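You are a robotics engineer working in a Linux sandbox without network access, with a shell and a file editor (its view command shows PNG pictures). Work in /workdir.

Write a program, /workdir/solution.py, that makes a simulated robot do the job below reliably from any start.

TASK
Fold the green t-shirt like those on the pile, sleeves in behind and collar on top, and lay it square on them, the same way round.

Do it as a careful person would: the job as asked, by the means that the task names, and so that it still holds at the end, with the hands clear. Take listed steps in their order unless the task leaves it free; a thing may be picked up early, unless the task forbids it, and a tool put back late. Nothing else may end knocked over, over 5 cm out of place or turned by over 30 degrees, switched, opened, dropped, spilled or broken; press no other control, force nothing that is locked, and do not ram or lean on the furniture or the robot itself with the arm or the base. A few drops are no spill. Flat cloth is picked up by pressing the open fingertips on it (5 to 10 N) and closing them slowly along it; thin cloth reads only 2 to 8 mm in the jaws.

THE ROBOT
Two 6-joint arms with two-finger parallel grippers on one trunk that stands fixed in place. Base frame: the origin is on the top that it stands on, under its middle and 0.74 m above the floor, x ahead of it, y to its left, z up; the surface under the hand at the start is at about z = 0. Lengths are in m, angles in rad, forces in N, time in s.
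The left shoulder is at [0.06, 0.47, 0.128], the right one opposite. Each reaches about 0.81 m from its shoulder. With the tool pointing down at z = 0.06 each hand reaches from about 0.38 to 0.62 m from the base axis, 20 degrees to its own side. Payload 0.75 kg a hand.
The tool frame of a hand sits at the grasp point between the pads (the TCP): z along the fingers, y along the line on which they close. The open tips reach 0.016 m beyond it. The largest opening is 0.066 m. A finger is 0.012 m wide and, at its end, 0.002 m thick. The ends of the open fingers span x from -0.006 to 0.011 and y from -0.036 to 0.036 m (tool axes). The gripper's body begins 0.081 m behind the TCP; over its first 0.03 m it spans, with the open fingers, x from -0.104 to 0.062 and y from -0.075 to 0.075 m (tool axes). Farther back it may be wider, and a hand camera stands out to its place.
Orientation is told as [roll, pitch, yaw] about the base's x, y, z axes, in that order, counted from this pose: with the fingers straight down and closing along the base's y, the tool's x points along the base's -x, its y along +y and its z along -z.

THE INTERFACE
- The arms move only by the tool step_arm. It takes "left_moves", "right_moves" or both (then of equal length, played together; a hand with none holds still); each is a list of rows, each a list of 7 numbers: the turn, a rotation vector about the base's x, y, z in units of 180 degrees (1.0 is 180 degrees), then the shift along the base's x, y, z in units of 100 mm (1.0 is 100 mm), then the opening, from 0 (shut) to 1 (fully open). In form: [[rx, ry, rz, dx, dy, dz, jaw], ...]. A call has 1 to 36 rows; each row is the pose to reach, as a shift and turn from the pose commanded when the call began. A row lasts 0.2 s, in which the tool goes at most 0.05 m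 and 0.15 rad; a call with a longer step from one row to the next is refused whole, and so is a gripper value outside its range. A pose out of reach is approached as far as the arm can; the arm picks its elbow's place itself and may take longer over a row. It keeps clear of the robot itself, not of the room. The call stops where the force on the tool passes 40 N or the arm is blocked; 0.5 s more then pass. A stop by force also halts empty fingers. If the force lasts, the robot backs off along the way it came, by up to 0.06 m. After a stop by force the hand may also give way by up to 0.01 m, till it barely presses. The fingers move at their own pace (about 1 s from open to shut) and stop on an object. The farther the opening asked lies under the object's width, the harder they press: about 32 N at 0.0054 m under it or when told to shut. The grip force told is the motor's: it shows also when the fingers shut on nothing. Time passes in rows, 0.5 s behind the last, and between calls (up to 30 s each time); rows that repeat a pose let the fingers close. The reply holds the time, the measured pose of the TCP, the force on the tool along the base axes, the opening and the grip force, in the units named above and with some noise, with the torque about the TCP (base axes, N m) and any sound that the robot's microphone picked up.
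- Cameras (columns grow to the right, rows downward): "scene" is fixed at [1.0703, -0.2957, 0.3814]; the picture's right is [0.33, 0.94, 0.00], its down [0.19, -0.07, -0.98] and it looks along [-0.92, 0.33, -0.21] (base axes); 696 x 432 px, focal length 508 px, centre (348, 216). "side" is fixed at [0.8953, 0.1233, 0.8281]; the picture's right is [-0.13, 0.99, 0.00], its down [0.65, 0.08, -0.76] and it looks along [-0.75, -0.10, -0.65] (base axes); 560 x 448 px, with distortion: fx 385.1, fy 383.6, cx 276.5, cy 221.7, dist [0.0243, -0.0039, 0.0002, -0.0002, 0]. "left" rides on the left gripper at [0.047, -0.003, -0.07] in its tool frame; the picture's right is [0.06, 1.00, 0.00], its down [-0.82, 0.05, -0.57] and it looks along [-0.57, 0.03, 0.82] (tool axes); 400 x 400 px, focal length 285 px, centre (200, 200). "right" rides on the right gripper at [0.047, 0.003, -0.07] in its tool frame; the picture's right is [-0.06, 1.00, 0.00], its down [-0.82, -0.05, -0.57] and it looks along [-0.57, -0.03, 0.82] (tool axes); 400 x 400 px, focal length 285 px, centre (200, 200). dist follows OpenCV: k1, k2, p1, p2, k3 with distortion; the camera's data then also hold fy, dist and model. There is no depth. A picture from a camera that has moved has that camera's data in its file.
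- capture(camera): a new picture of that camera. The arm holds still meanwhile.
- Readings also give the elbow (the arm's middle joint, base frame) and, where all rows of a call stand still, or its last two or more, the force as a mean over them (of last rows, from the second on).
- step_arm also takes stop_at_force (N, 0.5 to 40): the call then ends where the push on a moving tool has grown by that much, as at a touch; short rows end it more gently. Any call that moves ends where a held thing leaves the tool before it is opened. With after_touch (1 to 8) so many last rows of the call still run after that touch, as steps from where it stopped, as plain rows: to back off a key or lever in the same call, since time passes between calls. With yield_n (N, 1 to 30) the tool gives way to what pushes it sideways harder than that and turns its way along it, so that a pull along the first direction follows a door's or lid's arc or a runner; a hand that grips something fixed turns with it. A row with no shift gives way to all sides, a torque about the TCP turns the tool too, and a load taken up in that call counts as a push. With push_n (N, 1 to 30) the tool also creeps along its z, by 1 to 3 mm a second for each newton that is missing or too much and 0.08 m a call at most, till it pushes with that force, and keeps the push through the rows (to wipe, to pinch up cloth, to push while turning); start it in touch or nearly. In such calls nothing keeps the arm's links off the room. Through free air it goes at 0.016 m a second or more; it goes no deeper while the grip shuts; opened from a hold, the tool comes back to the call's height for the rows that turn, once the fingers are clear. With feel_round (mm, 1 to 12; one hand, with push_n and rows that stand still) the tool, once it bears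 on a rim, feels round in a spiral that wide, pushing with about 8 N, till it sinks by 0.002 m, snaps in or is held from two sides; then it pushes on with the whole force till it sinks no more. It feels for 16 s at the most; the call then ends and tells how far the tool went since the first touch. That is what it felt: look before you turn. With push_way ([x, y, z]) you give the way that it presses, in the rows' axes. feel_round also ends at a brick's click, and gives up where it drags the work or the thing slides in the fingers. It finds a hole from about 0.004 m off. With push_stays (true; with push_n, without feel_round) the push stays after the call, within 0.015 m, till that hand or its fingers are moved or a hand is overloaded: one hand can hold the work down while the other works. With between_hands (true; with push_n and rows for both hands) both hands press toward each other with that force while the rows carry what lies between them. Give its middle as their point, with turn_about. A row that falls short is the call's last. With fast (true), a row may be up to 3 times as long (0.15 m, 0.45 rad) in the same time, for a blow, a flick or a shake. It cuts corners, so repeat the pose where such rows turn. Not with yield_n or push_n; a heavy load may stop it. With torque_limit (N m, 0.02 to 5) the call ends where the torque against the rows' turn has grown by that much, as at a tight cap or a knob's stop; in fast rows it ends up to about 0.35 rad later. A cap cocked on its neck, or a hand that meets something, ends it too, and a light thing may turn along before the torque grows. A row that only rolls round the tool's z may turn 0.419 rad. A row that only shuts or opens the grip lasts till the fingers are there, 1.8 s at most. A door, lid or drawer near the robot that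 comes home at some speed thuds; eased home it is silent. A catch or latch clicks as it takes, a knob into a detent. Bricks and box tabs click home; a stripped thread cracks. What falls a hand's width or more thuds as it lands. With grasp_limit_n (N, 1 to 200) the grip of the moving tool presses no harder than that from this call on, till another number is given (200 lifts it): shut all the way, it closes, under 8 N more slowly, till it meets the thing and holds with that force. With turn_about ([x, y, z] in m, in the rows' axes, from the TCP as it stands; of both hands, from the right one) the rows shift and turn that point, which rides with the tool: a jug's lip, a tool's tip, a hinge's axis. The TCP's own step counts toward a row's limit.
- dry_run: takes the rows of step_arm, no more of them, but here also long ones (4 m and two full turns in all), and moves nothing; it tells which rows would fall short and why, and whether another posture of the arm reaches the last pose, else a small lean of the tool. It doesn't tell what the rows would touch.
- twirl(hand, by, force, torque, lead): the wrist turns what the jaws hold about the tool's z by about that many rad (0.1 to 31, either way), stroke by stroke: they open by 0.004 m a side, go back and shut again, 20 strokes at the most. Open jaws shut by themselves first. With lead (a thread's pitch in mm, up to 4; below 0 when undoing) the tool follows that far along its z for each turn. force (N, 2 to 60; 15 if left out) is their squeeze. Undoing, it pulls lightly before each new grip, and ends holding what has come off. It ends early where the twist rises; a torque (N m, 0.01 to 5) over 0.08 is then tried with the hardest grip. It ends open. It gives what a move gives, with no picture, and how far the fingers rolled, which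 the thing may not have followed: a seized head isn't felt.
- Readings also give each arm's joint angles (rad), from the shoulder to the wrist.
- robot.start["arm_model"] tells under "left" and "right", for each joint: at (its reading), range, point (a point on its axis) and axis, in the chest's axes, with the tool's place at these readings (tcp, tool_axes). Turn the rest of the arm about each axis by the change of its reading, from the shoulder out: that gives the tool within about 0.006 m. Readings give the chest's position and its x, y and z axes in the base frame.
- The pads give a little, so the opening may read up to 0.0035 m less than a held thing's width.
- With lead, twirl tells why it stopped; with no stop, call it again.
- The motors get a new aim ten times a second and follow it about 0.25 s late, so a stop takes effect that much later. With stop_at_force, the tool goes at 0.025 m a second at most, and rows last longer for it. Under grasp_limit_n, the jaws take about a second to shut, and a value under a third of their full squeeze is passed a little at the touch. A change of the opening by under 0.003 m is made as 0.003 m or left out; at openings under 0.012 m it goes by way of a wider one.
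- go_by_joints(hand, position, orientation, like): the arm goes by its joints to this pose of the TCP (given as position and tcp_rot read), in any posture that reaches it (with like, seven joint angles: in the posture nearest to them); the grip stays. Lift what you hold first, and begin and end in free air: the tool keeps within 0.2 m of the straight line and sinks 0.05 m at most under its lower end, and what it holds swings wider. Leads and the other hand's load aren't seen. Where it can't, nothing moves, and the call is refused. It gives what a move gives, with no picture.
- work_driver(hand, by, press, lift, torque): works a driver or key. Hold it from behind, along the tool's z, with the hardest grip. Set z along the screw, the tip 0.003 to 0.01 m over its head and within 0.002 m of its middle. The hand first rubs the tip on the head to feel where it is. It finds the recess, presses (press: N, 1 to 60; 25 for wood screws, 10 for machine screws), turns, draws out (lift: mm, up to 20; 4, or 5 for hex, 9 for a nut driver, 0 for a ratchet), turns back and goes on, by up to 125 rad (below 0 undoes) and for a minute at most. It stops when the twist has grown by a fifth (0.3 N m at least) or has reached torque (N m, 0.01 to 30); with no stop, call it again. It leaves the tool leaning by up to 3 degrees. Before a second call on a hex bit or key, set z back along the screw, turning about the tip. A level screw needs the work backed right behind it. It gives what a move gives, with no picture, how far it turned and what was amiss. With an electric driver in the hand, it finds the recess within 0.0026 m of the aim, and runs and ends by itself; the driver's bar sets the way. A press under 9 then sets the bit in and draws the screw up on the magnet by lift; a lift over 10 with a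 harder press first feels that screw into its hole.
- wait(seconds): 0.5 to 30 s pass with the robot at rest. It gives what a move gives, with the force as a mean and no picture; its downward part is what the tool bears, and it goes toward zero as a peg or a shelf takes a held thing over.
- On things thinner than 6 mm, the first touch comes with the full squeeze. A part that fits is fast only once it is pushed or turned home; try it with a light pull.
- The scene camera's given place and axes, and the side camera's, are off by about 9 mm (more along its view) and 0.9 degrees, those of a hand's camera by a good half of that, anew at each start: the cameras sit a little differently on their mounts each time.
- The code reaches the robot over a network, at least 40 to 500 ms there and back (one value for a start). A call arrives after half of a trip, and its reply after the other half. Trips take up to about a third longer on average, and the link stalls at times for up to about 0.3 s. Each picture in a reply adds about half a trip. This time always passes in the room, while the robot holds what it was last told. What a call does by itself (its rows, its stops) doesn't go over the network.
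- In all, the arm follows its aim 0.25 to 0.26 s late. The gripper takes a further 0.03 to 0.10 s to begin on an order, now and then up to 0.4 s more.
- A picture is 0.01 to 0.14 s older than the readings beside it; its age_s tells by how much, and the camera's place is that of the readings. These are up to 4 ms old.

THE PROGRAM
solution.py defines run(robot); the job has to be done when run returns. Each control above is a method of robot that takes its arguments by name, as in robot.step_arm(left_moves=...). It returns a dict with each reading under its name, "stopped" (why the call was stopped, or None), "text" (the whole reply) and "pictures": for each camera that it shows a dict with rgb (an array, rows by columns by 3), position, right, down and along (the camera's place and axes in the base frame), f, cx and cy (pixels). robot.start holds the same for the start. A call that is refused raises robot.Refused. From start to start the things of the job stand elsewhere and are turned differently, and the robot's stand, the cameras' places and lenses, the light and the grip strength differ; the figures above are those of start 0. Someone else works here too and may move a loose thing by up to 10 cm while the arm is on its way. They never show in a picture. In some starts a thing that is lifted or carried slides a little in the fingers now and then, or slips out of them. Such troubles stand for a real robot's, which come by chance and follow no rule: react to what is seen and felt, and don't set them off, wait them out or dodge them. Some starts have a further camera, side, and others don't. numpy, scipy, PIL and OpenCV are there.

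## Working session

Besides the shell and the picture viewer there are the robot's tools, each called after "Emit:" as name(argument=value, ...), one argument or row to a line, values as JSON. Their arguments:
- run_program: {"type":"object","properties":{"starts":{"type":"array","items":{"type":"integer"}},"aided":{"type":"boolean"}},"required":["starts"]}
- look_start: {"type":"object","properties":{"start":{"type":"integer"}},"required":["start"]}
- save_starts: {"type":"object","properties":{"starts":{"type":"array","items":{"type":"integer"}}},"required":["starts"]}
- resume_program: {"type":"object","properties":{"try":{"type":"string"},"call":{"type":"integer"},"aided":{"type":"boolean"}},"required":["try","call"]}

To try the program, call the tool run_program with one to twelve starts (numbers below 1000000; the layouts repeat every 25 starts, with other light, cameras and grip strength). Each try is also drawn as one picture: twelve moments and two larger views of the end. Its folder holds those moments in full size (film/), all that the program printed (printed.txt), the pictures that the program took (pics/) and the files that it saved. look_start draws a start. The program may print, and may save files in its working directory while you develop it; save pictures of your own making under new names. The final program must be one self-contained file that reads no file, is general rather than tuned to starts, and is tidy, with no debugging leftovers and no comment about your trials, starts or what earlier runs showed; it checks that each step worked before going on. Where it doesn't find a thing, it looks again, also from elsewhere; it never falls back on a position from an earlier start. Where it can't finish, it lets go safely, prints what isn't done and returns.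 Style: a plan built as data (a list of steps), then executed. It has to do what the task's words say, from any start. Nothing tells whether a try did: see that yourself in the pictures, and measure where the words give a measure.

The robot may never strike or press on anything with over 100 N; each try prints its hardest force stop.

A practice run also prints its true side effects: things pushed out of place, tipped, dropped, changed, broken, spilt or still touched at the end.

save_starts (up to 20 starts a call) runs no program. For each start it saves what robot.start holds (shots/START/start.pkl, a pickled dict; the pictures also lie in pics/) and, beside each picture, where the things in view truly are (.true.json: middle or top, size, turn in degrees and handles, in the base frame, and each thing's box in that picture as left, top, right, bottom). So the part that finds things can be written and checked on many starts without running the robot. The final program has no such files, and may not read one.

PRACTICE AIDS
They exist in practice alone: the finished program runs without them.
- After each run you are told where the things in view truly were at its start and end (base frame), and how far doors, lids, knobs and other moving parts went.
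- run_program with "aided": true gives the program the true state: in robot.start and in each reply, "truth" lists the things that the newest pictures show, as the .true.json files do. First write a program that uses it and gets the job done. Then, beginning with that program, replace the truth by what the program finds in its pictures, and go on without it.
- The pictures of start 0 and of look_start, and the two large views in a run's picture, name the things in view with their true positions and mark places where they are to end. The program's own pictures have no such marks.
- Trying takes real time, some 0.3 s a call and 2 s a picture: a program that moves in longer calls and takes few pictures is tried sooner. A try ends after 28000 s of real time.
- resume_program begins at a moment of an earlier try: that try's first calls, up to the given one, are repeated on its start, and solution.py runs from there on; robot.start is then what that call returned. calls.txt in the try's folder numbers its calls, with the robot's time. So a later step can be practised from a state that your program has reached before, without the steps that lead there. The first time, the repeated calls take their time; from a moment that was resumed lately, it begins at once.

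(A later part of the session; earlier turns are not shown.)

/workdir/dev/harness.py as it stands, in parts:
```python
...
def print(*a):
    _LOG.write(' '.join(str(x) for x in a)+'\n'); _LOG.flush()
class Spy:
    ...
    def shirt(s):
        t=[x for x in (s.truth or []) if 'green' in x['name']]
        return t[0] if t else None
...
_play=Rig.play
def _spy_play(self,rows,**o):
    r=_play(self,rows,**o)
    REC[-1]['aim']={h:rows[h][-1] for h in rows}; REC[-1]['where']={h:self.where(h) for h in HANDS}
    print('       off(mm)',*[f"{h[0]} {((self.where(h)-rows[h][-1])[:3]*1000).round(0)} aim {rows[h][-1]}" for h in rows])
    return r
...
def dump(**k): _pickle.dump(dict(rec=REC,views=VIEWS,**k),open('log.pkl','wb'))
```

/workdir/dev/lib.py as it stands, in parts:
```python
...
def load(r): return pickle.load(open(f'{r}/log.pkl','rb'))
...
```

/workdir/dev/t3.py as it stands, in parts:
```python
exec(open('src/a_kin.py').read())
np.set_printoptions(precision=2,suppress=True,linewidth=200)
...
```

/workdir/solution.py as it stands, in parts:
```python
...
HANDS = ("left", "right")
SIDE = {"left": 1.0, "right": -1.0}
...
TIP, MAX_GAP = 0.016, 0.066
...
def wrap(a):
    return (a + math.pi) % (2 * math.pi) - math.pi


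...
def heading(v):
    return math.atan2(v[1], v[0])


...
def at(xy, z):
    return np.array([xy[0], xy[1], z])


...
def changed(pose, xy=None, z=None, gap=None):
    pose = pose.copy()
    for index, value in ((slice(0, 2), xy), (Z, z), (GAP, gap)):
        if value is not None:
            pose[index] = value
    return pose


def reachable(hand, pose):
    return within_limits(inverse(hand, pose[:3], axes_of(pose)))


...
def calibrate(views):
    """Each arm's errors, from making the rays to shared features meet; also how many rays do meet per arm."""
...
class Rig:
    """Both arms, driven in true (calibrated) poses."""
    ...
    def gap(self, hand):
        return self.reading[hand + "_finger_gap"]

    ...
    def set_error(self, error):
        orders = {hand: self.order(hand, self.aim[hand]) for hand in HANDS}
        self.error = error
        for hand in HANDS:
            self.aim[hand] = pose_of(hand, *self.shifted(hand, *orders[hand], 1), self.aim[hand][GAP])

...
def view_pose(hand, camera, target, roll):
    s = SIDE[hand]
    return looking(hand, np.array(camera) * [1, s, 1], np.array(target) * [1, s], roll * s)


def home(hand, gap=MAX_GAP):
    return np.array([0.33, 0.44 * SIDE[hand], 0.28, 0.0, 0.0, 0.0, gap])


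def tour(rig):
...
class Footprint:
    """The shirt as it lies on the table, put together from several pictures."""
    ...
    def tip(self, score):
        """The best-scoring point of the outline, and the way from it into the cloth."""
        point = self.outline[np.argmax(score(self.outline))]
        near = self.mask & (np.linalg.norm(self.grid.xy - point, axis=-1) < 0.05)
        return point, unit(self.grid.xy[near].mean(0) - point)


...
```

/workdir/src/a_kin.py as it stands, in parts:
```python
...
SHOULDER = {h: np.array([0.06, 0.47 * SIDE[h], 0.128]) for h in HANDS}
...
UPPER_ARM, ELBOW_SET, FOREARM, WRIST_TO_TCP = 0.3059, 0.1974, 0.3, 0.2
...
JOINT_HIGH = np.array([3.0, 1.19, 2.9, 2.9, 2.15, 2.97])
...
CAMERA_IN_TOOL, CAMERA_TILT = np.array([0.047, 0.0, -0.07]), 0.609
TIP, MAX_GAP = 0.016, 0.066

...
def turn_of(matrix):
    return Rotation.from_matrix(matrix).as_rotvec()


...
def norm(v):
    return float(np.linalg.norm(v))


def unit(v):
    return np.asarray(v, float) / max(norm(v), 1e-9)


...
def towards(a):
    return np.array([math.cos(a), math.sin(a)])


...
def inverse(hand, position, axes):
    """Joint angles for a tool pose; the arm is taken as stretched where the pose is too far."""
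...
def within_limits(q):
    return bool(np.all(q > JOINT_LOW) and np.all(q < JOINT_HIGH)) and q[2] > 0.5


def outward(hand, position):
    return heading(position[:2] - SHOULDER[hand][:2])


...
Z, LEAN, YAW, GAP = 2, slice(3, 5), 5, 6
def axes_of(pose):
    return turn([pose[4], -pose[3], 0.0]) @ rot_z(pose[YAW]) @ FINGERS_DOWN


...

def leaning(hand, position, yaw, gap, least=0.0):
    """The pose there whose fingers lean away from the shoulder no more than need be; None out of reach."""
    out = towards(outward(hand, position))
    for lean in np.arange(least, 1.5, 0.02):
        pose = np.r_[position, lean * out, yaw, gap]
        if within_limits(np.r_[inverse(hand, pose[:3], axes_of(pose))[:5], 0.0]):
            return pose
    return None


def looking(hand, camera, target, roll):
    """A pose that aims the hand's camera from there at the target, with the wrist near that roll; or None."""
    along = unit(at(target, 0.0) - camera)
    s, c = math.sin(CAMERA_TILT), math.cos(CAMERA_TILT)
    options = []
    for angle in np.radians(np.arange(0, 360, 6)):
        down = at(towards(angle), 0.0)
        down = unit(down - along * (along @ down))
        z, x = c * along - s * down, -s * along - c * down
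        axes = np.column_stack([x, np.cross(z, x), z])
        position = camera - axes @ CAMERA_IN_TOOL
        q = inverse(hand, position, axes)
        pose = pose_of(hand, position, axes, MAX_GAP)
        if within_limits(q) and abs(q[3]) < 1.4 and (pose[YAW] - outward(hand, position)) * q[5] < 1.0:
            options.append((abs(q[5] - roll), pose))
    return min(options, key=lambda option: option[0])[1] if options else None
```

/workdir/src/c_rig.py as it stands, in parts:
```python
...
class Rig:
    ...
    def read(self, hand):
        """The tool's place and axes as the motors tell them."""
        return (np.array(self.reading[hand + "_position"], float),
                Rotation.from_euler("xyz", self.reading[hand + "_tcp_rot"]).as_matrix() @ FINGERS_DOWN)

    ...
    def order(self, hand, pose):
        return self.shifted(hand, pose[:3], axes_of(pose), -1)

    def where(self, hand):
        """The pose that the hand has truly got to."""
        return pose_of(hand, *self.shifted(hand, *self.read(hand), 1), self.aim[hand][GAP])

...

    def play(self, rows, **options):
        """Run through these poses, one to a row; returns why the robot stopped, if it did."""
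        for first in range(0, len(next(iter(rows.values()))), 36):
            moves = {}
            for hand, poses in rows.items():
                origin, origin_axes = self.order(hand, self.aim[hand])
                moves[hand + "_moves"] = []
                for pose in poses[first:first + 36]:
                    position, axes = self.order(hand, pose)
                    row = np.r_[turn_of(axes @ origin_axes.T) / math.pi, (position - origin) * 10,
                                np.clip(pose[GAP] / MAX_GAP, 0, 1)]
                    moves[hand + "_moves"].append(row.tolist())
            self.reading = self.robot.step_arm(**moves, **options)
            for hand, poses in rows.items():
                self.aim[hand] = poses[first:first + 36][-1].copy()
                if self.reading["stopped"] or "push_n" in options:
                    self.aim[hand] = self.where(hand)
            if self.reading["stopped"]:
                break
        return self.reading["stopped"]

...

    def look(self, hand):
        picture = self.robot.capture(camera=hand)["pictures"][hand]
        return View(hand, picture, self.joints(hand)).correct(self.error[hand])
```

```bash
cd /workdir && ls runs/006_start0 runs/006_start0/film start0/pics && cat runs/006_start0/log.txt | tail -70 | cut -c1-260
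```

```text
runs/006_start0:
calls.txt
film
film.png
log.pkl
log.txt
pics
printed.txt
solution.py

runs/006_start0/film:
00_0s.png
01_11s.png
02_18s.png
03_31s.png
04_44s.png
05_50s.png
06_72s.png
07_80s.png
08_94s.png
09_113s.png
10_119s.png
11_134s.png

start0/pics:
000_left.json
000_left.png
000_right.json
000_right.png
000_scene.json
000_scene.png
000_side.json
000_side.png
  #26 [29s t=33.9] step_arm rows=10 {'fast': True} stop=None | l [0.439, 0.4108, 0.2975] F[-3.6, -0.3, -2.0] gap 0.066 | r [0.2538, -0.0816, 0.3044] F[0.0, 0.4, 0.5] gap 0.066
       off(mm) l [0. 1. 1.] aim [ 0.439  0.409  0.297 -0.244 -0.471  1.402  0.066] r [-1.  2.  3.] aim [ 0.255 -0.083  0.301  0.288  0.202  3.112  0.066]
  #29 [31s t=36.8] step_arm rows=8 {'fast': True} stop=None | l [0.3275, 0.4567, 0.2812] F[4.3, 1.1, 1.1] gap 0.066 | r [0.3601, -0.1834, 0.3678] F[-2.7, -4.5, -4.3] gap 0.066
       off(mm) l [ 3. -1. -2.] aim [ 0.325  0.457  0.283 -0.099 -0.733  0.806  0.066] r [-1.  3.  1.] aim [ 0.361 -0.186  0.367  0.353 -0.322  2.174  0.066]
  #32 [35s t=41.0] step_arm rows=15 {'fast': True} stop=None | l [0.3242, 0.3754, 0.2806] F[-2.6, 2.4, -2.2] gap 0.066 | r [0.2687, -0.126, 0.2799] F[3.8, 4.7, 3.3] gap 0.066
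       off(mm) l [-2.  1. -0.] aim [ 0.326  0.375  0.281  0.077  0.733 -1.134  0.066] r [ 1.  3. -7.] aim [ 0.268 -0.129  0.287  0.055 -0.132  1.042  0.066]
  #35 [38s t=43.9] step_arm rows=8 {'fast': True} stop=None | l [0.4051, 0.4645, 0.3258] F[-4.4, 0.9, -3.0] gap 0.066 | r [0.2184, -0.0969, 0.3387] F[-3.0, -2.2, -2.3] gap 0.066
       off(mm) l [0. 0. 1.] aim [ 0.405  0.464  0.325 -0.196  0.154 -1.586  0.066] r [-0.  0. -0.] aim [ 0.219 -0.097  0.339 -0.609  0.182  0.188  0.066]
  #38 [41s t=47.2] step_arm rows=10 {'fast': True} stop=None | l [0.4088, 0.367, 0.4131] F[2.8, -1.8, 3.2] gap 0.066 | r [0.3916, -0.1311, 0.3206] F[-4.7, -2.4, -2.4] gap 0.066
       off(mm) l [ 4. -3. -3.] aim [ 0.405  0.37   0.416  0.625  0.292 -2.864  0.066] r [-1. -2. -2.] aim [ 0.392 -0.129  0.323 -0.523  0.82  -1.264  0.066]
  #41 [43s t=50.0] step_arm rows=8 {'fast': True} stop=None | l [0.2994, 0.3655, 0.4748] F[1.5, -1.3, 2.6] gap 0.066 | r [0.3055, -0.1073, 0.4606] F[0.6, -0.7, -1.5] gap 0.066
       off(mm) l [5. 0. 1.] aim [ 0.295  0.365  0.473  0.543 -0.443 -3.118  0.066] r [  5.   4. -10.] aim [ 0.3   -0.111  0.471  0.216  0.904 -1.938  0.066]
499 {'left': array([-0.013, -0.001, -0.004,  0.049,  0.027,  0.029, -0.001,  0.001,  0.   ,  0.001,  0.002,  0.003]), 'right': array([ 0.032,  0.004, -0.004, -0.121,  0.008, -0.038, -0.001,  0.003, -0.001,  0.003,  0.002, -0.008])}
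  #44 [70s t=63.1] step_arm rows=19 {'fast': True} stop=None | l [0.3444, 0.1569, 0.4881] F[-2.2, 4.0, -6.6] gap 0.066 | r [0.336, -0.1545, 0.4883] F[-2.3, -3.3, -5.4] gap 0.066
       off(mm) l [ 2.  0. -1.] aim [ 0.343  0.163  0.487  0.527 -0.528 -3.714  0.066] r [ 1.  2. -1.] aim [ 0.343 -0.163  0.487  0.527  0.528  3.714  0.066]
   TRUTH [[0.322, -0.105, 0.001], [0.274, -0.103, 0.001], [0.22, -0.038, 0.002], [0.294, -0.217, 0.005]] [0.223, -0.139, 0.002] 0.22 0.091
pinch right [ 0.215 -0.037] 0.0
  #47 [74s t=67.0] step_arm rows=13 {'fast': True} stop=None | l [0.3339, 0.4327, 0.2828] F[1.5, 0.0, 1.9] gap 0.066
       off(mm) l [-0. -1.  4.] aim [0.33  0.44  0.28  0.    0.    0.    0.066]
  #48 [84s t=71.6] step_arm rows=17 {'fast': True} stop=None | r [0.2117, -0.0301, 0.0267] F[-0.9, -3.9, 28.1] gap 0.0499
       off(mm) r [ 2.  3. 19.] aim [ 0.215 -0.037  0.006  0.     0.     0.334  0.05 ]
  #49 [97s t=73.2] step_arm rows=6 {} stop=stopped in row 2 (right hand): the held thing left the tool; the commanded pose is now the measured one | r [0.2153, -0.0305, 0.0281] F[0.0, -2.4, 4.6] gap 0.0331
      TEXT ['stopped in row 2 (right hand): the held thing left the tool; the commanded pose is now the measured one']
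       off(mm) r [ 6.  3. 21.] aim [ 0.215 -0.037  0.006  0.     0.     0.334  0.   ]
True
  #50 [166s t=80.4] step_arm rows=32 {'fast': True} stop=None | r [0.4148, -0.2371, 0.1263] F[0.9, 1.5, 2.2] gap 0.0044
       off(mm) r [-2.  4.  4.] aim [ 0.42  -0.25   0.12   0.     0.     0.334  0.   ]
   TRUTH [[0.357, -0.005, 0.002], [0.451, -0.2, 0.002], [0.421, -0.23, 0.091], [0.323, -0.065, 0.001]] [0.338, -0.165, 0.016] 0.24 0.126
  #52 [181s t=82.2] step_arm rows=1 {} stop=None | r [0.4148, -0.2375, 0.1239] F[1.2, 0.3, 0.6] gap 0.066
       off(mm) r [-2.  4.  2.] aim [ 0.42  -0.25   0.12   0.     0.     0.334  0.066]
  #53 [188s t=86.0] step_arm rows=15 {'fast': True} stop=None | l [0.3418, 0.1527, 0.4894] F[-2.3, 1.1, -4.8] gap 0.066 | r [0.3368, -0.1508, 0.4916] F[-2.7, -2.9, -5.3] gap 0.066
       off(mm) l [-1. -4.  0.] aim [ 0.343  0.163  0.487  0.527 -0.528 -3.714  0.066] r [2. 5. 3.] aim [ 0.343 -0.163  0.487  0.527  0.528  3.714  0.066]
   TRUTH [[0.357, -0.005, 0.002], [0.452, -0.196, 0.002], [0.458, -0.254, 0.025], [0.323, -0.065, 0.001]] [0.338, -0.165, 0.016] 0.28 0.066
pinch right [ 0.355 -0.027] 0.0
  #56 [192s t=90.1] step_arm rows=13 {'fast': True} stop=None | l [0.3333, 0.4299, 0.2825] F[2.8, -0.8, 2.0] gap 0.066
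       off(mm) l [-1. -3.  4.] aim [0.33  0.44  0.28  0.    0.    0.    0.066]
  #57 [200s t=94.2] step_arm rows=17 {'fast': True} stop=None | r [0.3537, -0.0179, 0.0246] F[-1.1, -0.9, 18.1] gap 0.0517
       off(mm) r [ 3.  5. 16.] aim [ 0.355 -0.027  0.006  0.     0.     0.331  0.05 ]
  #58 [226s t=98.0] step_arm rows=6 {} stop=None | r [0.3612, -0.0215, 0.0249] F[-1.5, -5.6, 14.5] gap 0.0034
       off(mm) r [10.  1. 17.] aim [ 0.355 -0.027  0.006  0.     0.     0.331  0.   ]
True
  #59 [271s t=104.9] step_arm rows=30 {'fast': True} stop=None | r [0.4169, -0.2862, 0.2545] F[2.4, 1.0, 1.3] gap 0.0031
       off(mm) r [1. 3. 2.] aim [ 0.42  -0.3    0.25   0.     0.     0.331  0.   ]
   TRUTH [[0.428, -0.284, 0.244], [0.461, -0.208, 0.014], [0.335, -0.094, 0.003], [0.339, -0.072, 0.039]] [0.339, -0.038, 0.029] 0.24 0.261
  #61 [294s t=108.8] step_arm rows=15 {'fast': True} stop=None | l [0.3437, 0.1545, 0.4889] F[-3.3, 3.0, -6.2] gap 0.066
       off(mm) l [ 1. -2. -0.] aim [ 0.343  0.163  0.487  0.527 -0.528 -3.714  0.066]
   TRUTH [[0.428, -0.284, 0.243], [0.461, -0.208, 0.014], [0.335, -0.094, 0.003], [0.339, -0.072, 0.039]] [0.338, -0.038, 0.029] 0.24 0.261
pinch left [ 0.294 -0.048] 0.0
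  #63 [320s t=113.5] step_arm rows=18 {'fast': True} stop=None | l [0.2933, -0.0569, 0.0212] F[0.0, -1.7, 16.1] gap 0.0488
       off(mm) l [-0. -4. 17.] aim [ 0.294 -0.048  0.006  0.     0.     0.197  0.05 ]
  #64 [339s t=116.0] step_arm rows=6 {} stop=stopped in row 4 (left hand): the held thing left the tool; the commanded pose is now the measured one | l [0.2945, -0.057, 0.0216] F[-1.7, 2.9, 3.8] gap 0.0172
      TEXT ['stopped in row 4 (left hand): the held thing left the tool; the commanded pose is now the measured one']
       off(mm) l [ 1. -5. 17.] aim [ 0.294 -0.048  0.006  0.     0.     0.197  0.   ]
True
  #65 [350s t=117.3] step_arm rows=21 {} stop=None | l [0.2959, -0.0595, 0.1371] F[-1.2, 2.8, -0.7] gap 0.0038 | r [0.4169, -0.2863, 0.2533] F[-0.5, 0.4, -0.7] gap 0.0031
       off(mm) r [ -29.  -87. -199.] aim [ 0.45  -0.21   0.45   0.533  0.355  1.571  0.   ] l [-154. -264. -311.] aim [ 0.45   0.21   0.45   0.533 -0.355 -1.571  0.   ]
   TRUTH [[0.428, -0.284, 0.243], [0.461, -0.209, 0.017], [0.34, -0.088, 0.003], [0.34, -0.08, 0.11]] [0.31, -0.035, 0.112] 0.22 0.26
  #68 [363s t=119.3] step_arm rows=15 {'stop_at_force': 7} stop=stopped in row 2 (left hand): the force on the tool changed by as much as was asked; the commanded pose now lies on the row's line, as far along as the tool got | l [0.2956, -0.0536, 0.1242] F[-3.
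      TEXT ["stopped in row 2 (left hand): the force on the tool changed by as much as was asked; the commanded pose now lies on the row's line, as far along as the tool got"]
       off(mm) l [-154. -408. -324.] aim [ 0.45   0.36   0.45   0.481 -0.136 -1.571  0.   ] r [ -29.   59. -201.] aim [ 0.45  -0.36   0.45   0.481  0.136  1.571  0.   ]
width 0.3080682549080322
   TRUTH [[0.428, -0.289, 0.241], [0.46, -0.21, 0.018], [0.34, -0.088, 0.003], [0.34, -0.075, 0.099]] [0.312, -0.03, 0.1] 0.23 0.259
  #70 [431s t=127.7] step_arm rows=36 {} stop=None | l [0.1684, 0.227, 0.0528] F[1.6, -5.7, -0.2] gap 0.0024 | r [0.1693, -0.2319, 0.051] F[0.9, 5.2, -0.2] gap 0.0028
  #71 [440s t=128.6] step_arm rows=1 {} stop=None | l [0.1422, 0.2487, 0.0478] F[1.0, -15.0, 0.6] gap 0.0024 | r [0.1408, -0.2526, 0.0458] F[1.2, 14.4, 0.0] gap 0.0028
       off(mm) l [  2. -10.  16.] aim [ 0.138  0.261  0.03   0.175 -0.468 -1.571  0.   ] r [ 2.  9. 15.] aim [ 0.138 -0.261  0.03   0.175  0.468  1.571  0.   ]
  #72 [454s t=130.3] step_arm rows=1 {} stop=None | l [0.1403, 0.258, 0.0406] F[1.1, -2.0, -1.2] gap 0.0658 | r [0.1383, -0.2623, 0.0387] F[-0.6, 0.7, 2.2] gap 0.066
       off(mm) l [ 0. -0.  9.] aim [ 0.138  0.261  0.03   0.175 -0.468 -1.571  0.066] r [-0. -1.  8.] aim [ 0.138 -0.261  0.03   0.175  0.468  1.571  0.066]
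  #73 [465s t=132.9] step_arm rows=9 {'fast': True} stop=None | l [0.3405, 0.1497, 0.4915] F[-2.6, 3.3, -5.5] gap 0.0658 | r [0.3346, -0.1527, 0.4927] F[-2.2, -2.5, -6.9] gap 0.066
       off(mm) l [-2. -7.  3.] aim [ 0.343  0.163  0.487  0.527 -0.528 -3.714  0.066] r [-0.  4.  3.] aim [ 0.343 -0.163  0.487  0.527  0.528  3.714  0.066]
   TRUTH [[0.127, -0.268, 0.037], [0.283, -0.127, 0.019], [0.249, 0.129, 0.011], [0.061, -0.051, 0.008]] [0.111, 0.055, 0.043] 0.5 0.053
```

View /workdir/start0/pics/000_side.png

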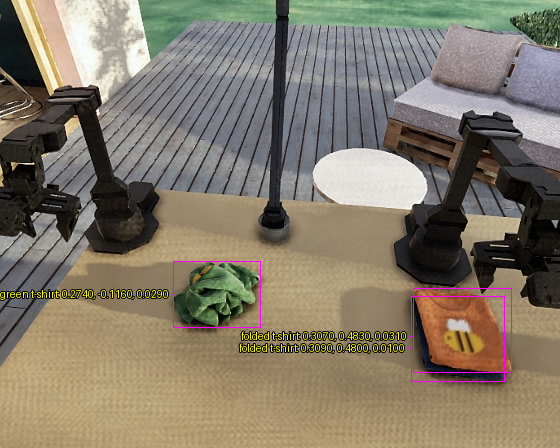

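```bash
cd /workdir && python - <<'EOF'
import re
s=open('src/a_kin.py').read()
a=s.index('def leaning(')
b=s.index('def looking(')
s=s[:a]+'''def fitted(hand, pose):
    """The pose, with the fingers leaning away from the shoulder as much more as it takes to get there;
    where no lean is enough, it is drawn in toward the shoulder."""
    pose = pose.copy()
    leans = pose[LEAN] + np.arange(0.0, 1.7, 0.01)[:, None] * towards(outward(hand, pose))
    angles = np.linalg.norm(leans, axis=1, keepdims=True)
    fingers = np.hstack([leans * np.sinc(angles / math.pi), -np.cos(angles)])
    for _ in range(60):
        wrists = pose[:3] - WRIST_TO_TCP * fingers - SHOULDER[hand]
        far, level = np.linalg.norm(wrists, axis=1), np.linalg.norm(wrists[:, :2], axis=1)
        fore = np.arctan2(level, wrists[:, 2]) + np.arccos(
            np.clip((FOREARM ** 2 + far ** 2 - UPPER_ARM ** 2) / (2 * FOREARM * far), -1, 1))
        bend = np.arccos(np.clip(np.sin(fore) * (wrists[:, :2] * fingers[:, :2]).sum(1) / level
                                 + np.cos(fore) * fingers[:, 2], -1, 1))
        good = (far < STRETCHED) & (bend < JOINT_HIGH[4])
        if good.any():
            pose[LEAN] = leans[good.argmax()]
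            break
        pose[:3] -= 0.005 * unit(pose[:3] - SHOULDER[hand])
    return pose


'''+s[b:]
s=s.replace("TIP, MAX_GAP = 0.016, 0.066","TIP, MAX_GAP, STRETCHED = 0.016, 0.066, 0.596")
s=s.replace("and q[2] > 0.5","and q[2] > 0.55")
open('src/a_kin.py','w').write(s)

s=open('src/c_rig.py').read()
a=s.index('    def play(')
b=s.index('    def look(')
s=s[:a]+'''    def play(self, rows, loaded=False, **options):
        """Run through these poses, one to a row; returns why the robot ended early, if it did."""
        for first in range(0, len(next(iter(rows.values()))), 36):
            moves = {}
            for hand, poses in rows.items():
                origin, origin_axes = self.order(hand, self.aim[hand])
                moves[hand + "_moves"] = []
                for pose in poses[first:first + 36]:
                    position, axes = self.order(hand, pose)
                    row = np.r_[turn_of(axes @ origin_axes.T) / math.pi, (position - origin) * 10,
                                np.clip(pose[GAP] / MAX_GAP, 0, 1)]
                    moves[hand + "_moves"].append(row.tolist())
            self.reading = self.robot.step_arm(**moves, **options)
            ended = self.reading["stopped"] or next((key for key in self.reading if " hand " in key), None)
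            for hand, poses in rows.items():
                self.aim[hand] = poses[first:first + 36][-1].copy()
                if ended or "push_n" in options:
                    self.aim[hand] = self.where(hand)
            if ended:
                return ended
        if not loaded:
            for hand in rows:
                self.aim[hand][:GAP] += 0.4 * np.clip(self.where(hand) - self.aim[hand], -0.03, 0.03)[:GAP]
        return None

    def rows(self, tracks, pace):
        """Cut the legs between poses into rows of at most `pace` metres that the arms can reach, both in step."""
        def count(first, second, step):
            spans = [second[hand] - first[hand] for hand in tracks]
            return max(1, math.ceil(max(max(norm(s[:3]), (norm(s[LEAN]) + abs(s[YAW])) / 3) for s in spans) / step))

        def between(first, second, number):
            return [{hand: first[hand] + (second[hand] - first[hand]) * (k + 1) / number for hand in tracks}
                    for k in range(number)]

        paces = np.broadcast_to(pace, len(next(iter(tracks.values()))))
        rows, last = [dict(self.aim)], self.aim
        for leg, step in enumerate(paces):
            goal = {hand: tracks[hand][leg] for hand in tracks}
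            ends = {hand: fitted(hand, goal[hand]) for hand in tracks}
            for row in between(last, ends, count(last, ends, step)):
                row = {hand: fitted(hand, row[hand]) for hand in tracks}
                rows += between(rows[-1], row, count(rows[-1], row, 0.14 if max(paces) > 0.046 else 0.048))
            last = ends
        return {hand: [row[hand] for row in rows[1:]] for hand in tracks}

    def move(self, tracks, pace=0.045, **options):
        """Go through each hand's poses in straight legs; pace is one length of row, or one for each leg."""
        if np.max(pace) > 0.046:
            options["fast"] = True
        return self.play(self.rows(tracks, pace), **options)

'''+s[b:]
open('src/c_rig.py','w').write(s)
EOF
python - <<'EOF'
import pickle
d=pickle.load(open('/workdir/runs/006_start0/log.pkl','rb'))
for e in d['rec']:
    if e['n'] in (65,70): print({k:v for k,v in e.items() if k not in('truth',)})
print([t for t in d['views'][-1]['truth']])
EOF
python - <<'EOF'
exec(open('/workdir/dev/lib.py').read())
import time
for p in [(0.17,-0.06,0.58),(0.62,0.25,0.47),(0.64,0.25,0.47),(0.64,0.15,0.47),(0.14,0.25,0.47),(0.12,0.25,0.5),(0.3,-0.05,0.15),(0.2,0.48,0.06),(0.62,0.23,0.03),(0.5,-0.03,0.03),(0.16,0.25,0.03)]:
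    t=time.time(); f=fitted('left',np.r_[p,0,0,0,0]); print(p,f[:3],round(norm(f[LEAN]),2),inverse('left',f[:3],axes_of(f)),round(time.time()-t,4))
EOF
```

```text
{'stopped': None, 't': 117.3, 'left_position': [0.2959, -0.0595, 0.1371], 'left_tcp_rot': [-0.063, 0.014, 0.223], 'left_force': [-1.2, 2.8, -0.7], 'left_torque': [-0.07, -0.01, 0.01], 'left_finger_gap': 0.0038, 'left_gripper_force': 3.9, 'left_joint angles': [1.141, 0.977, 0.0, 0.288, 0.028, 1.819, 1.372], 'left_elbow': [0.1768, 0.213, 0.246], 'left hand out of reach, approached as far as the arm can': 'row 3 (row 3: the arm is stretched; short by 0.014 m and 0.0 rad)', 'right_position': [0.4169, -0.2863, 0.2533], 'right_tcp_rot': [0.143, 0.016, 0.27], 'right_force': [-0.5, 0.4, -0.7], 'right_torque': [0.04, 0.04, 0.01], 'right_finger_gap': 0.0031, 'right_gripper_force': 19.0, 'right_joint angles': [0.405, 0.143, 0.0, 1.312, 0.145, 1.682, 0.15], 'right_elbow': [0.153, -0.4299, 0.4171], "left joints allow a turn about the tool's z of": [4.363, -1.571], "right joints allow a turn about the tool's z of": [2.793, -3.142], 'chest position': [0.0001, -0.0, 0.128], 'chest axes': [[1.0, 0.0, 0.0], [0.0, 1.0, 0.0], [0.0, 0.0, 1.0]], 'call': 'step_arm', 'n': 65, 'args': {}, 'aim': {'right': array([ 0.45      , -0.21      ,  0.45      ,  0.53251219,  0.35500813,
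        1.57079633,  0.        ]), 'left': array([ 0.45      ,  0.21      ,  0.45      ,  0.53251219, -0.35500813,
       -1.57079633,  0.        ])}, 'where': {'left': array([ 0.29567903, -0.05412813,  0.13856496,  0.03414844, -0.02503446,
        0.19457507,  0.        ]), 'right': array([ 0.42079634, -0.29667736,  0.25087862, -0.013229  ,  0.02025897,
        0.32509873,  0.        ])}}
{'stopped': None, 't': 127.7, 'left_position': [0.1684, 0.227, 0.0528], 'left_tcp_rot': [0.148, -0.487, -1.529], 'left_force': [1.6, -5.7, -0.2], 'left_torque': [-0.04, 0.01, 0.03], 'left_finger_gap': 0.0024, 'left_gripper_force': 32.5, 'left_joint angles': [1.114, -0.368, 0.0, 2.677, 0.159, 0.332, -0.517], 'left_elbow': [0.0369, 0.5171, 0.4289], 'right_position': [0.1693, -0.2319, 0.051], 'right_tcp_rot': [-0.101, -0.51, 1.422], 'right_force': [0.9, 5.2, -0.2], 'right_torque': [-0.03, -0.02, 0.03], 'right_finger_gap': 0.0028, 'right_gripper_force': 31.8, 'right_joint angles': [1.094, -0.38, 0.0, 2.7, 0.201, 0.314, -0.48], 'right_elbow': [0.0341, -0.5199, 0.4291], "left joints allow a turn about the tool's z of": [2.443, -3.665], "right joints allow a turn about the tool's z of": [3.491, -2.618], 'chest position': [0.0001, -0.0, 0.128], 'chest axes': [[1.0, 0.0, 0.0], [0.0, 1.0, 0.0], [0.0, 0.0, 1.0]], 'call': 'step_arm', 'n': 70, 'args': {}}
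[{'name': 'green t-shirt', 'centre': [0.172, -0.074, 0.011], 'corners': [[0.261, 0.135, 0.01], [0.098, 0.099, 0.008], [0.141, -0.289, 0.009], [0.332, -0.138, 0.007]], 'top_z': 0.053, 'own_corners': [[0.127, -0.268, 0.037], [0.283, -0.127, 0.019], [0.249, 0.129, 0.011], [0.061, -0.051, 0.008]], 'lies_open': 0.5, 'neck': [0.111, 0.055, 0.043]}]
(0.17, -0.06, 0.58) [ 0.17 -0.06  0.58] 1.4 [-1.366  0.235  0.568 -0.     0.938 -1.366] 0.0005
(0.62, 0.25, 0.47) [0.62 0.25 0.47] 1.15 [-0.374  0.403  0.56   0.     1.028 -0.374] 0.0002
(0.64, 0.25, 0.47) [0.64 0.25 0.47] 1.23 [-0.363  0.424  0.583  0.     0.904 -0.363] 0.0001
(0.64, 0.15, 0.47) [0.64 0.15 0.47] 1.42 [-0.504  0.513  0.572  0.     0.637 -0.504] 0.0001
(0.14, 0.25, 0.47) [0.14 0.25 0.47] 0.29 [-1.222 -0.256  0.962  0.     2.145 -1.222] 0.0001
(0.12, 0.25, 0.5) [0.12 0.25 0.5 ] 0.41 [-1.305 -0.255  0.84   0.     2.146 -1.305] 0.0001
(0.3, -0.05, 0.15) [ 0.3  -0.05  0.15] 0.1 [-1.138  0.807  0.572  0.     1.662 -1.138] 0.0001
(0.2, 0.48, 0.06) [0.2  0.48 0.06] 0.0 [ 0.071 -0.6    2.692  0.     1.049  0.071] 0.0001
(0.62, 0.23, 0.03) [0.62 0.23 0.03] 0.11 [-0.405  1.023  0.561 -0.     1.447 -0.405] 0.0001
(0.5, -0.03, 0.03) [ 0.5  -0.03  0.03] 0.4 [-0.849  1.035  0.587  0.     1.12  -0.849] 0.0001
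(0.16, 0.25, 0.03) [0.16 0.25 0.03] 0.0 [-1.144 -0.129  2.444  0.     0.827 -1.144] 0.0001
```

```bash
cd /workdir && cat > src/f_hands.py <<'EOF'


# ------------------------------------------------------------ handling cloth

SURVEY_VIEW = ((0.34, 0.18, 0.57), (0.35, 0.07), 2.9)
QUICK, BRISK, STEADY, SLOW = 0.12, 0.07, 0.04, 0.015


def other(hand):
    return HANDS[1 - HANDS.index(hand)]


def survey(rig, hands=HANDS):
    poses = {hand: view_pose(hand, *SURVEY_VIEW) for hand in hands}
    rig.move({hand: [changed(rig.aim[hand], z=max(rig.aim[hand][Z], 0.14)), poses[hand], poses[hand]]
              for hand in hands}, QUICK)
    return Footprint([rig.look(hand) for hand in hands])


def pinch_pose(hand, xy, closing, gap, z=0.0, yaw_near=None):
    """Fingertips on the level z about xy, closing as nearly that way as they can; with a cost for the compromise."""
    out = outward(hand, xy)
    wanted = heading(closing) + math.pi / 2
    near = out if yaw_near is None else yaw_near
    wanted += math.pi * round((near - wanted) / math.pi)
    options = []
    for swing in (0.0, 0.2, -0.2, 0.4, -0.4, 0.6, -0.6, 0.9, -0.9, 1.2, -1.2):
        along = towards(wanted + swing)
        along = along if along @ towards(out) > 0 else -along
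        for lean in np.arange(0.0, 0.7, 0.05):
            pose = np.r_[xy - TIP * math.sin(lean) * along, z + TIP * math.cos(lean), lean * along, wanted + swing, gap]
            if reachable(hand, pose) and reachable(hand, changed(pose, z=z + 0.05)):
                options.append((abs(swing) + 0.7 * lean, pose))
                break
    return min(options, key=lambda option: option[0]) if options else (math.inf, None)


def pinch(rig, poses, push=7):
    """Press the open fingertips on the cloth and close them slowly along it."""
    rig.move({h: [changed(p, z=p[Z] + 0.12), changed(p, z=p[Z] + 0.03)] for h, p in poses.items()}, (QUICK, STEADY))
    rig.move({h: [changed(p, z=p[Z] + 0.005)] for h, p in poses.items()}, SLOW, loaded=True)
    rig.play({h: [rig.aim[h]] * 3 + [changed(rig.aim[h], gap=0.0)] for h in poses}, push_n=push)
    for _ in range(2):
        if any(rig.gap(hand) > 0.014 for hand in poses):
            rig.play({h: [changed(rig.aim[h], gap=0.0)] for h in poses}, loaded=True)
    for hand in poses:
        rig.aim[hand][GAP] = 0.0
    return all(rig.gap(hand) > 0.001 for hand in poses)


def let_go(rig, hands, gap=0.04):
    rig.play({h: [changed(rig.aim[h], gap=gap)] for h in hands}, loaded=True)


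def upright(position, yaw):
    """A pose with shut fingers that point down."""
    return np.r_[position, 0.0, 0.0, yaw, 0.0]
EOF
cat > dev/e5.py <<'EOF'
def tru(spy,rig):
    t=spy.shirt()
    if t: print('   TRUTH',t['own_corners'],t['neck'],t['lies_open'],t['top_z'])
def best_pinch(xy,closing,gap,hands=HANDS):
    o=[(*pinch_pose(h,xy,closing,gap),h) for h in hands]
    c,p,h=min(o,key=lambda a:a[0]+0.3*norm(xy-SHOULDER[a[2]][:2])); print('pinch',h,xy,c); return h,p
def hoist_drag(rig,h,zend):
    s=SIDE[h]; a=rig.aim[h]; yaw=a[YAW]
    S=np.array([0.19,-0.04*s]); E=np.array([0.54,0.22*s])
    top=upright(at(S,0.58),yaw); dip=upright(at(S,0.46),yaw)
    r=rig.move({h:[changed(a,z=0.15),top,dip,top,top,upright(at(S+0.4*(E-S),0.5),yaw),upright(at(E,zend),yaw)]},(STEADY,BRISK,QUICK,QUICK,STEADY,STEADY,STEADY))
    return unit(E-S)
def spread(rig,spy,y0,w0,wmax,away=False):
    a={h:rig.where(h) for h in HANDS}
    rot=wrap(math.pi/2-heading(a['left'][:2]-a['right'][:2]))
    yaw={}
    for h in HANDS:
        out=outward(h,np.array([0.35,0.25*SIDE[h]]))
        yaw[h]=float(np.clip(a[h][YAW]+rot,out-2.2,out+2.2))
    def both(x,w,z): return {h:upright((x,y0+SIDE[h]*w/2,z),yaw[h]) for h in HANDS}
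    def go(P,pace,**k): return rig.move({h:[b[h] for b in P] for h in HANDS},pace,**k)
    go([{h:changed(rig.aim[h],z=max(rig.aim[h][Z],0.1)) for h in HANDS},both(0.38,w0,0.5)],(STEADY,BRISK))
    w=w0; 
    def pull(): return (rig.reading['right_force'][1]-rig.reading['left_force'][1])/2
    print('pull',w,pull())
    while w<wmax:
        w+=0.025
        go([both(0.38,w,0.5)],STEADY,loaded=True); print('pull',w,pull(),norm(rig.where('left')[:3]-rig.where('right')[:3]),[rig.gap(h) for h in HANDS])
        if pull()>7.5: break
    w=norm(rig.where('left')[:3]-rig.where('right')[:3])-0.01
    spy.capture(camera='scene'); tru(spy,rig)
    go([both(0.38,w,0.5),both(0.5,w,0.52),both(0.38,w,0.42),both(0.5,w,0.52),both(0.38,w,0.42),both(0.62,w,0.48),both(0.62,w,0.48),both(0.62,w,0.48)],(QUICK,)*5+(BRISK,)*3,loaded=True)
    spy.capture(camera='scene'); tru(spy,rig)
    go([both(0.42,w,0.33),both(0.26,w,0.17),both(0.15,w,0.035)],STEADY,loaded=True)
    let_go(rig,HANDS)
    f=survey(rig); tru(spy,rig)
    return f,{h:np.array([0.15,y0+SIDE[h]*w/2]) for h in HANDS}
def run(robot):
    spy=Spy(robot); rig=Rig(spy); err=None
    try:
        views=tour(rig)
        err,n=calibrate(views); print(n,err); rig.set_error(err)
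        pile=[t for t in spy.truth if 'folded' in t['name']]; print(pile)
        pc=pile[0]['centre'] if pile else (0,0)
        y0=0.03*np.sign(pc[1]) if pc[0]>0.5 else 0.0
        f=survey(rig); tru(spy,rig)
        p,d=f.tip(lambda o:np.linalg.norm(o-f.centre,axis=1)-3*np.maximum(0,0.17-o[:,0]))
        h,pose=best_pinch(p+0.02*d,d,0.05)
        rig.move({other(h):[home(other(h))]},QUICK)
        print(pinch(rig,{h:pose})); u=hoist_drag(rig,h,0.16); tru(spy,rig)
        f=survey(rig,(other(h),)); tru(spy,rig)
        p,d=f.tip(lambda o:-o@u)
        let_go(rig,(h,))
        h2,pose=best_pinch(p+0.018*d,d,0.045)
        rig.move({other(h2):[changed(rig.aim[other(h2)],z=0.3),home(other(h2))]},QUICK)
        h=h2; o=other(h)
        print(pinch(rig,{h:pose})); u=hoist_drag(rig,h,0.2); tru(spy,rig)
        f=survey(rig,(o,)); tru(spy,rig)
        p,d=f.tip(lambda o:-o@u)
        o,pose=best_pinch(p+0.018*d,d,0.045,(o,))
        print(pinch(rig,{o:pose}))
        f,ends=spread(rig,spy,y0,0.42,0.56)
        p3,d3=f.tip(lambda o:o[:,0])
        h=min(HANDS,key=lambda h:norm(ends[h]-p3)); o=other(h)
        p,d=f.tip(lambda q:np.linalg.norm(q-p3,axis=1)+0.5*SIDE[o]*q[:,1])
        poses={h:best_pinch(p3+0.018*d3,d3,0.045,(h,))[1],o:best_pinch(p+0.018*d,d,0.045,(o,))[1]}
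        print(pinch(rig,poses))
        f,ends=spread(rig,spy,y0,0.40,0.54)
    finally: dump(error=err)
EOF
python - <<'EOF'
s=open('/workdir/dev/harness.py').read()
s=s.replace("def _spy_play(self,rows,**o):\n    r=_play(self,rows,**o)","def _spy_play(self,rows,loaded=False,**o):\n    r=_play(self,rows,loaded,**o)\n    if r: print('      ENDED',r,self.reading.get(r))")
open('/workdir/dev/harness.py','w').write(s)
EOF
cat src/[a-f]_*.py dev/harness.py dev/e5.py > solution.py && python -c "import ast;ast.parse(open('solution.py').read())"; rm -f log.txt
```

```text
(no output)
```

Emit:
run_program(
  starts=[0,1,2,4,5,6,7,9,11,13,15,22],
  aided=true,
)

```text
start 0: the program ran to its end; ended at 168 s after 92 calls; force stops 0; side effects: none; picture: runs/007_start0/film.png
truly, at the start (base frame, m): green t-shirt middle [0.274, -0.116, 0.029], its own corners (two of the hem, then the upper outer ends) [[0.322, -0.105, 0.001], [0.274, -0.103, 0.001], [0.22, -0.038, 0.002], [0.294, -0.217, 0.005]], the middle of its top edge [0.223, -0.139, 0.002], 22% lying open; folded t-shirt middle [0.307, 0.483, 0.031], turned 91.0 degrees; folded t-shirt middle [0.309, 0.48, 0.01], turned 89.0 degrees
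truly, at the end (base frame, m): green t-shirt middle [0.206, 0.035, 0.01], its own corners (two of the hem, then the upper outer ends) [[0.154, -0.224, 0.015], [0.264, -0.016, 0.006], [0.195, 0.186, 0.036], [0.37, -0.065, 0.012]], the middle of its top edge [0.285, 0.161, 0.003], 50% lying open

start 1: the program ran to its end; ended at 175 s after 92 calls; force stops 0; side effects: none; picture: runs/007_start1/film.png
truly, at the start (base frame, m): green t-shirt middle [0.286, -0.086, 0.029], its own corners (two of the hem, then the upper outer ends) [[0.332, -0.066, 0.001], [0.284, -0.074, 0.001], [0.219, -0.019, 0.002], [0.325, -0.181, 0.005]], the middle of its top edge [0.24, -0.118, 0.002], 22% lying open
truly, at the end (base frame, m): green t-shirt middle [0.215, -0.016, 0.007], its own corners (two of the hem, then the upper outer ends) [[0.392, -0.133, 0.002], [0.384, 0.155, 0.002], [0.147, 0.199, 0.006], [0.182, -0.249, 0.01]], the middle of its top edge [0.218, -0.023, 0.006], 66% lying open

start 2: the program ran to its end; ended at 163 s after 92 calls; force stops 0; side effects: none; picture: runs/007_start2/film.png
truly, at the start (base frame, m): green t-shirt middle [0.357, 0.249, 0.029], its own corners (two of the hem, then the upper outer ends) [[0.307, 0.249, 0.001], [0.354, 0.237, 0.001], [0.391, 0.161, 0.002], [0.36, 0.352, 0.005]], the middle of its top edge [0.412, 0.26, 0.002], 21% lying open; folded t-shirt middle [0.293, -0.383, 0.031], turned -89.0 degrees; folded t-shirt middle [0.291, -0.38, 0.01], turned -91.0 degrees
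truly, at the end (base frame, m): green t-shirt middle [0.228, 0.027, 0.011], its own corners (two of the hem, then the upper outer ends) [[0.269, 0.117, 0.02], [0.19, 0.203, 0.005], [0.373, 0.115, 0.001], [0.144, -0.163, 0.016]], the middle of its top edge [0.301, -0.115, 0.008], 50% lying open

start 4: the program ran to its end; ended at 186 s after 94 calls; force stops 0; side effects: none; picture: runs/007_start4/film.png
truly, at the start (base frame, m): green t-shirt middle [0.434, -0.159, 0.029], its own corners (two of the hem, then the upper outer ends) [[0.481, -0.144, 0.001], [0.433, -0.147, 0.001], [0.374, -0.087, 0.002], [0.464, -0.258, 0.005]], the middle of its top edge [0.385, -0.187, 0.002], 22% lying open
truly, at the end (base frame, m): green t-shirt middle [0.233, 0.007, 0.007], its own corners (two of the hem, then the upper outer ends) [[0.422, -0.121, 0.002], [0.405, 0.16, 0.002], [0.159, 0.228, 0.011], [0.145, -0.235, 0.009]], the middle of its top edge [0.232, -0.009, 0.006], 67% lying open

start 5: the program ran to its end; ended at 188 s after 92 calls; force stops 0; side effects: none; picture: runs/007_start5/film.png
truly, at the start (base frame, m): green t-shirt middle [0.42, -0.117, 0.029], its own corners (two of the hem, then the upper outer ends) [[0.47, -0.114, 0.001], [0.423, -0.104, 0.001], [0.381, -0.03, 0.002], [0.423, -0.22, 0.005]], the middle of its top edge [0.366, -0.13, 0.002], 22% lying open; folded t-shirt middle [0.407, 0.483, 0.031], turned 91.0 degrees; folded t-shirt middle [0.409, 0.48, 0.01], turned 89.0 degrees
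truly, at the end (base frame, m): green t-shirt middle [0.372, 0.264, 0.013], its own corners (two of the hem, then the upper outer ends) [[0.394, 0.304, 0.009], [0.457, 0.247, 0.002], [0.589, 0.28, 0.001], [0.139, 0.267, 0.026]], the middle of its top edge [0.361, 0.186, 0.005], 38% lying open

start 6: the program ran to its end; ended at 163 s after 93 calls; force stops 0; side effects: none; picture: runs/007_start6/film.png
truly, at the start (base frame, m): green t-shirt middle [0.179, -0.01, 0.029], its own corners (two of the hem, then the upper outer ends) [[0.219, -0.04, 0.001], [0.188, -0.002, 0.001], [0.202, 0.081, 0.002], [0.116, -0.092, 0.005]], the middle of its top edge [0.127, 0.013, 0.002], 22% lying open
truly, at the end (base frame, m): green t-shirt middle [0.188, -0.024, 0.01], its own corners (two of the hem, then the upper outer ends) [[0.188, 0.229, 0.002], [0.289, 0.001, 0.014], [0.195, -0.236, 0.016], [0.337, 0.095, 0.001]], the middle of its top edge [0.252, -0.141, 0.006], 47% lying open

start 7: the program crashed; ended at 107 s after 61 calls; force stops 0; side effects: bee shirt is still touched; picture: runs/007_start7/film.png
truly, at the start (base frame, m): green t-shirt middle [0.401, 0.183, 0.029], its own corners (two of the hem, then the upper outer ends) [[0.352, 0.193, 0.001], [0.395, 0.171, 0.001], [0.416, 0.089, 0.002], [0.426, 0.283, 0.005]], the middle of its top edge [0.457, 0.182, 0.002], 22% lying open; folded t-shirt middle [0.343, -0.433, 0.031], turned -89.0 degrees; folded t-shirt middle [0.341, -0.43, 0.01], turned -91.0 degrees
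truly, at the end (base frame, m): green t-shirt middle [0.501, 0.205, 0.049], its own corners (two of the hem, then the upper outer ends) [[0.392, 0.191, 0.016], [0.473, 0.225, 0.077], [0.518, 0.156, 0.035], [0.377, 0.173, 0.007]], the middle of its top edge [0.502, 0.104, 0.007], 17% lying open
Traceback (most recent call last):
  File "solution.py", line 656, in run
    print(pinch(rig,{o:pose}))
          ~~~~~^^^^^^^^^^^^^^
  File "solution.py", line 540, in pinch
    rig.move({h: [changed(p, z=p[Z] + 0.12), changed(p, z=p[Z] + 0.03)] for h, p in poses.items()}, (QUICK, STEADY))
                               ~^^^
TypeError: 'NoneType' object is not subscriptable

start 9: the program ran to its end; ended at 173 s after 96 calls; force stops 0; side effects: none; picture: runs/007_start9/film.png
truly, at the start (base frame, m): green t-shirt middle [0.13, -0.055, 0.029], its own corners (two of the hem, then the upper outer ends) [[0.179, -0.063, 0.001], [0.135, -0.043, 0.001], [0.111, 0.038, 0.002], [0.11, -0.156, 0.005]], the middle of its top edge [0.074, -0.056, 0.002], 21% lying open; folded t-shirt middle [0.559, 0.407, 0.031], turned 46.0 degrees; folded t-shirt middle [0.557, 0.404, 0.01], turned 44.0 degrees
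truly, at the end (base frame, m): green t-shirt middle [0.192, -0.052, 0.007], its own corners (two of the hem, then the upper outer ends) [[0.312, -0.08, 0.006], [0.152, -0.31, 0.002], [0.367, -0.138, 0.003], [0.135, 0.175, 0.01]], the middle of its top edge [0.249, 0.091, 0.002], 55% lying open

start 11: the program ran to its end; ended at 171 s after 95 calls; force stops 0; side effects: none; picture: runs/007_start11/film.png
truly, at the start (base frame, m): green t-shirt middle [0.411, -0.096, 0.029], its own corners (two of the hem, then the upper outer ends) [[0.458, -0.08, 0.001], [0.41, -0.084, 0.001], [0.35, -0.024, 0.002], [0.442, -0.195, 0.005]], the middle of its top edge [0.363, -0.125, 0.002], 21% lying open
truly, at the end (base frame, m): green t-shirt middle [0.182, 0.053, 0.011], its own corners (two of the hem, then the upper outer ends) [[0.179, -0.197, 0.002], [0.264, 0.007, 0.008], [0.208, 0.201, 0.019], [0.327, -0.056, 0.009]], the middle of its top edge [0.221, 0.15, 0.002], 44% lying open

start 13: the program ran to its end; ended at 184 s after 94 calls; force stops 0; side effects: none; picture: runs/007_start13/film.png
truly, at the start (base frame, m): green t-shirt middle [0.167, 0.055, 0.029], its own corners (two of the hem, then the upper outer ends) [[0.134, 0.018, 0.001], [0.174, 0.044, 0.001], [0.256, 0.022, 0.002], [0.092, 0.126, 0.005]], the middle of its top edge [0.195, 0.103, 0.002], 22% lying open
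truly, at the end (base frame, m): green t-shirt middle [0.197, 0.013, 0.008], its own corners (two of the hem, then the upper outer ends) [[0.141, 0.27, 0.021], [0.262, 0.05, 0.006], [0.166, -0.2, 0.027], [0.38, 0.109, 0.005]], the middle of its top edge [0.281, -0.123, 0.002], 55% lying open

start 15: the program ran to its end; ended at 177 s after 90 calls; force stops 0; side effects: none; picture: runs/007_start15/film.png
truly, at the start (base frame, m): green t-shirt middle [0.184, 0.008, 0.029], its own corners (two of the hem, then the upper outer ends) [[0.151, -0.03, 0.001], [0.191, -0.002, 0.001], [0.273, -0.023, 0.002], [0.107, 0.078, 0.005]], the middle of its top edge [0.212, 0.057, 0.002], 22% lying open; folded t-shirt middle [0.549, -0.417, 0.031], turned -44.0 degrees
truly, at the end (base frame, m): green t-shirt middle [0.237, 0.026, 0.006], its own corners (two of the hem, then the upper outer ends) [[0.41, -0.167, 0.002], [0.452, 0.144, 0.01], [0.171, 0.202, 0.013], [0.171, -0.175, 0.004]], the middle of its top edge [0.212, 0.069, 0.006], 71% lying open

start 22: the program ran to its end; ended at 180 s after 92 calls; force stops 0; side effects: none; picture: runs/007_start22/film.png
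truly, at the start (base frame, m): green t-shirt middle [0.14, 0.085, 0.029], its own corners (two of the hem, then the upper outer ends) [[0.111, 0.046, 0.001], [0.148, 0.076, 0.001], [0.231, 0.061, 0.002], [0.059, 0.149, 0.005]], the middle of its top edge [0.164, 0.136, 0.002], 22% lying open; folded t-shirt middle [0.549, -0.417, 0.031], turned -44.0 degrees
truly, at the end (base frame, m): green t-shirt middle [0.228, 0.055, 0.007], its own corners (two of the hem, then the upper outer ends) [[0.426, 0.133, 0.001], [0.376, -0.124, 0.002], [0.156, -0.146, 0.001], [0.15, 0.27, 0.001]], the middle of its top edge [0.223, 0.091, 0.006], 68% lying open
```

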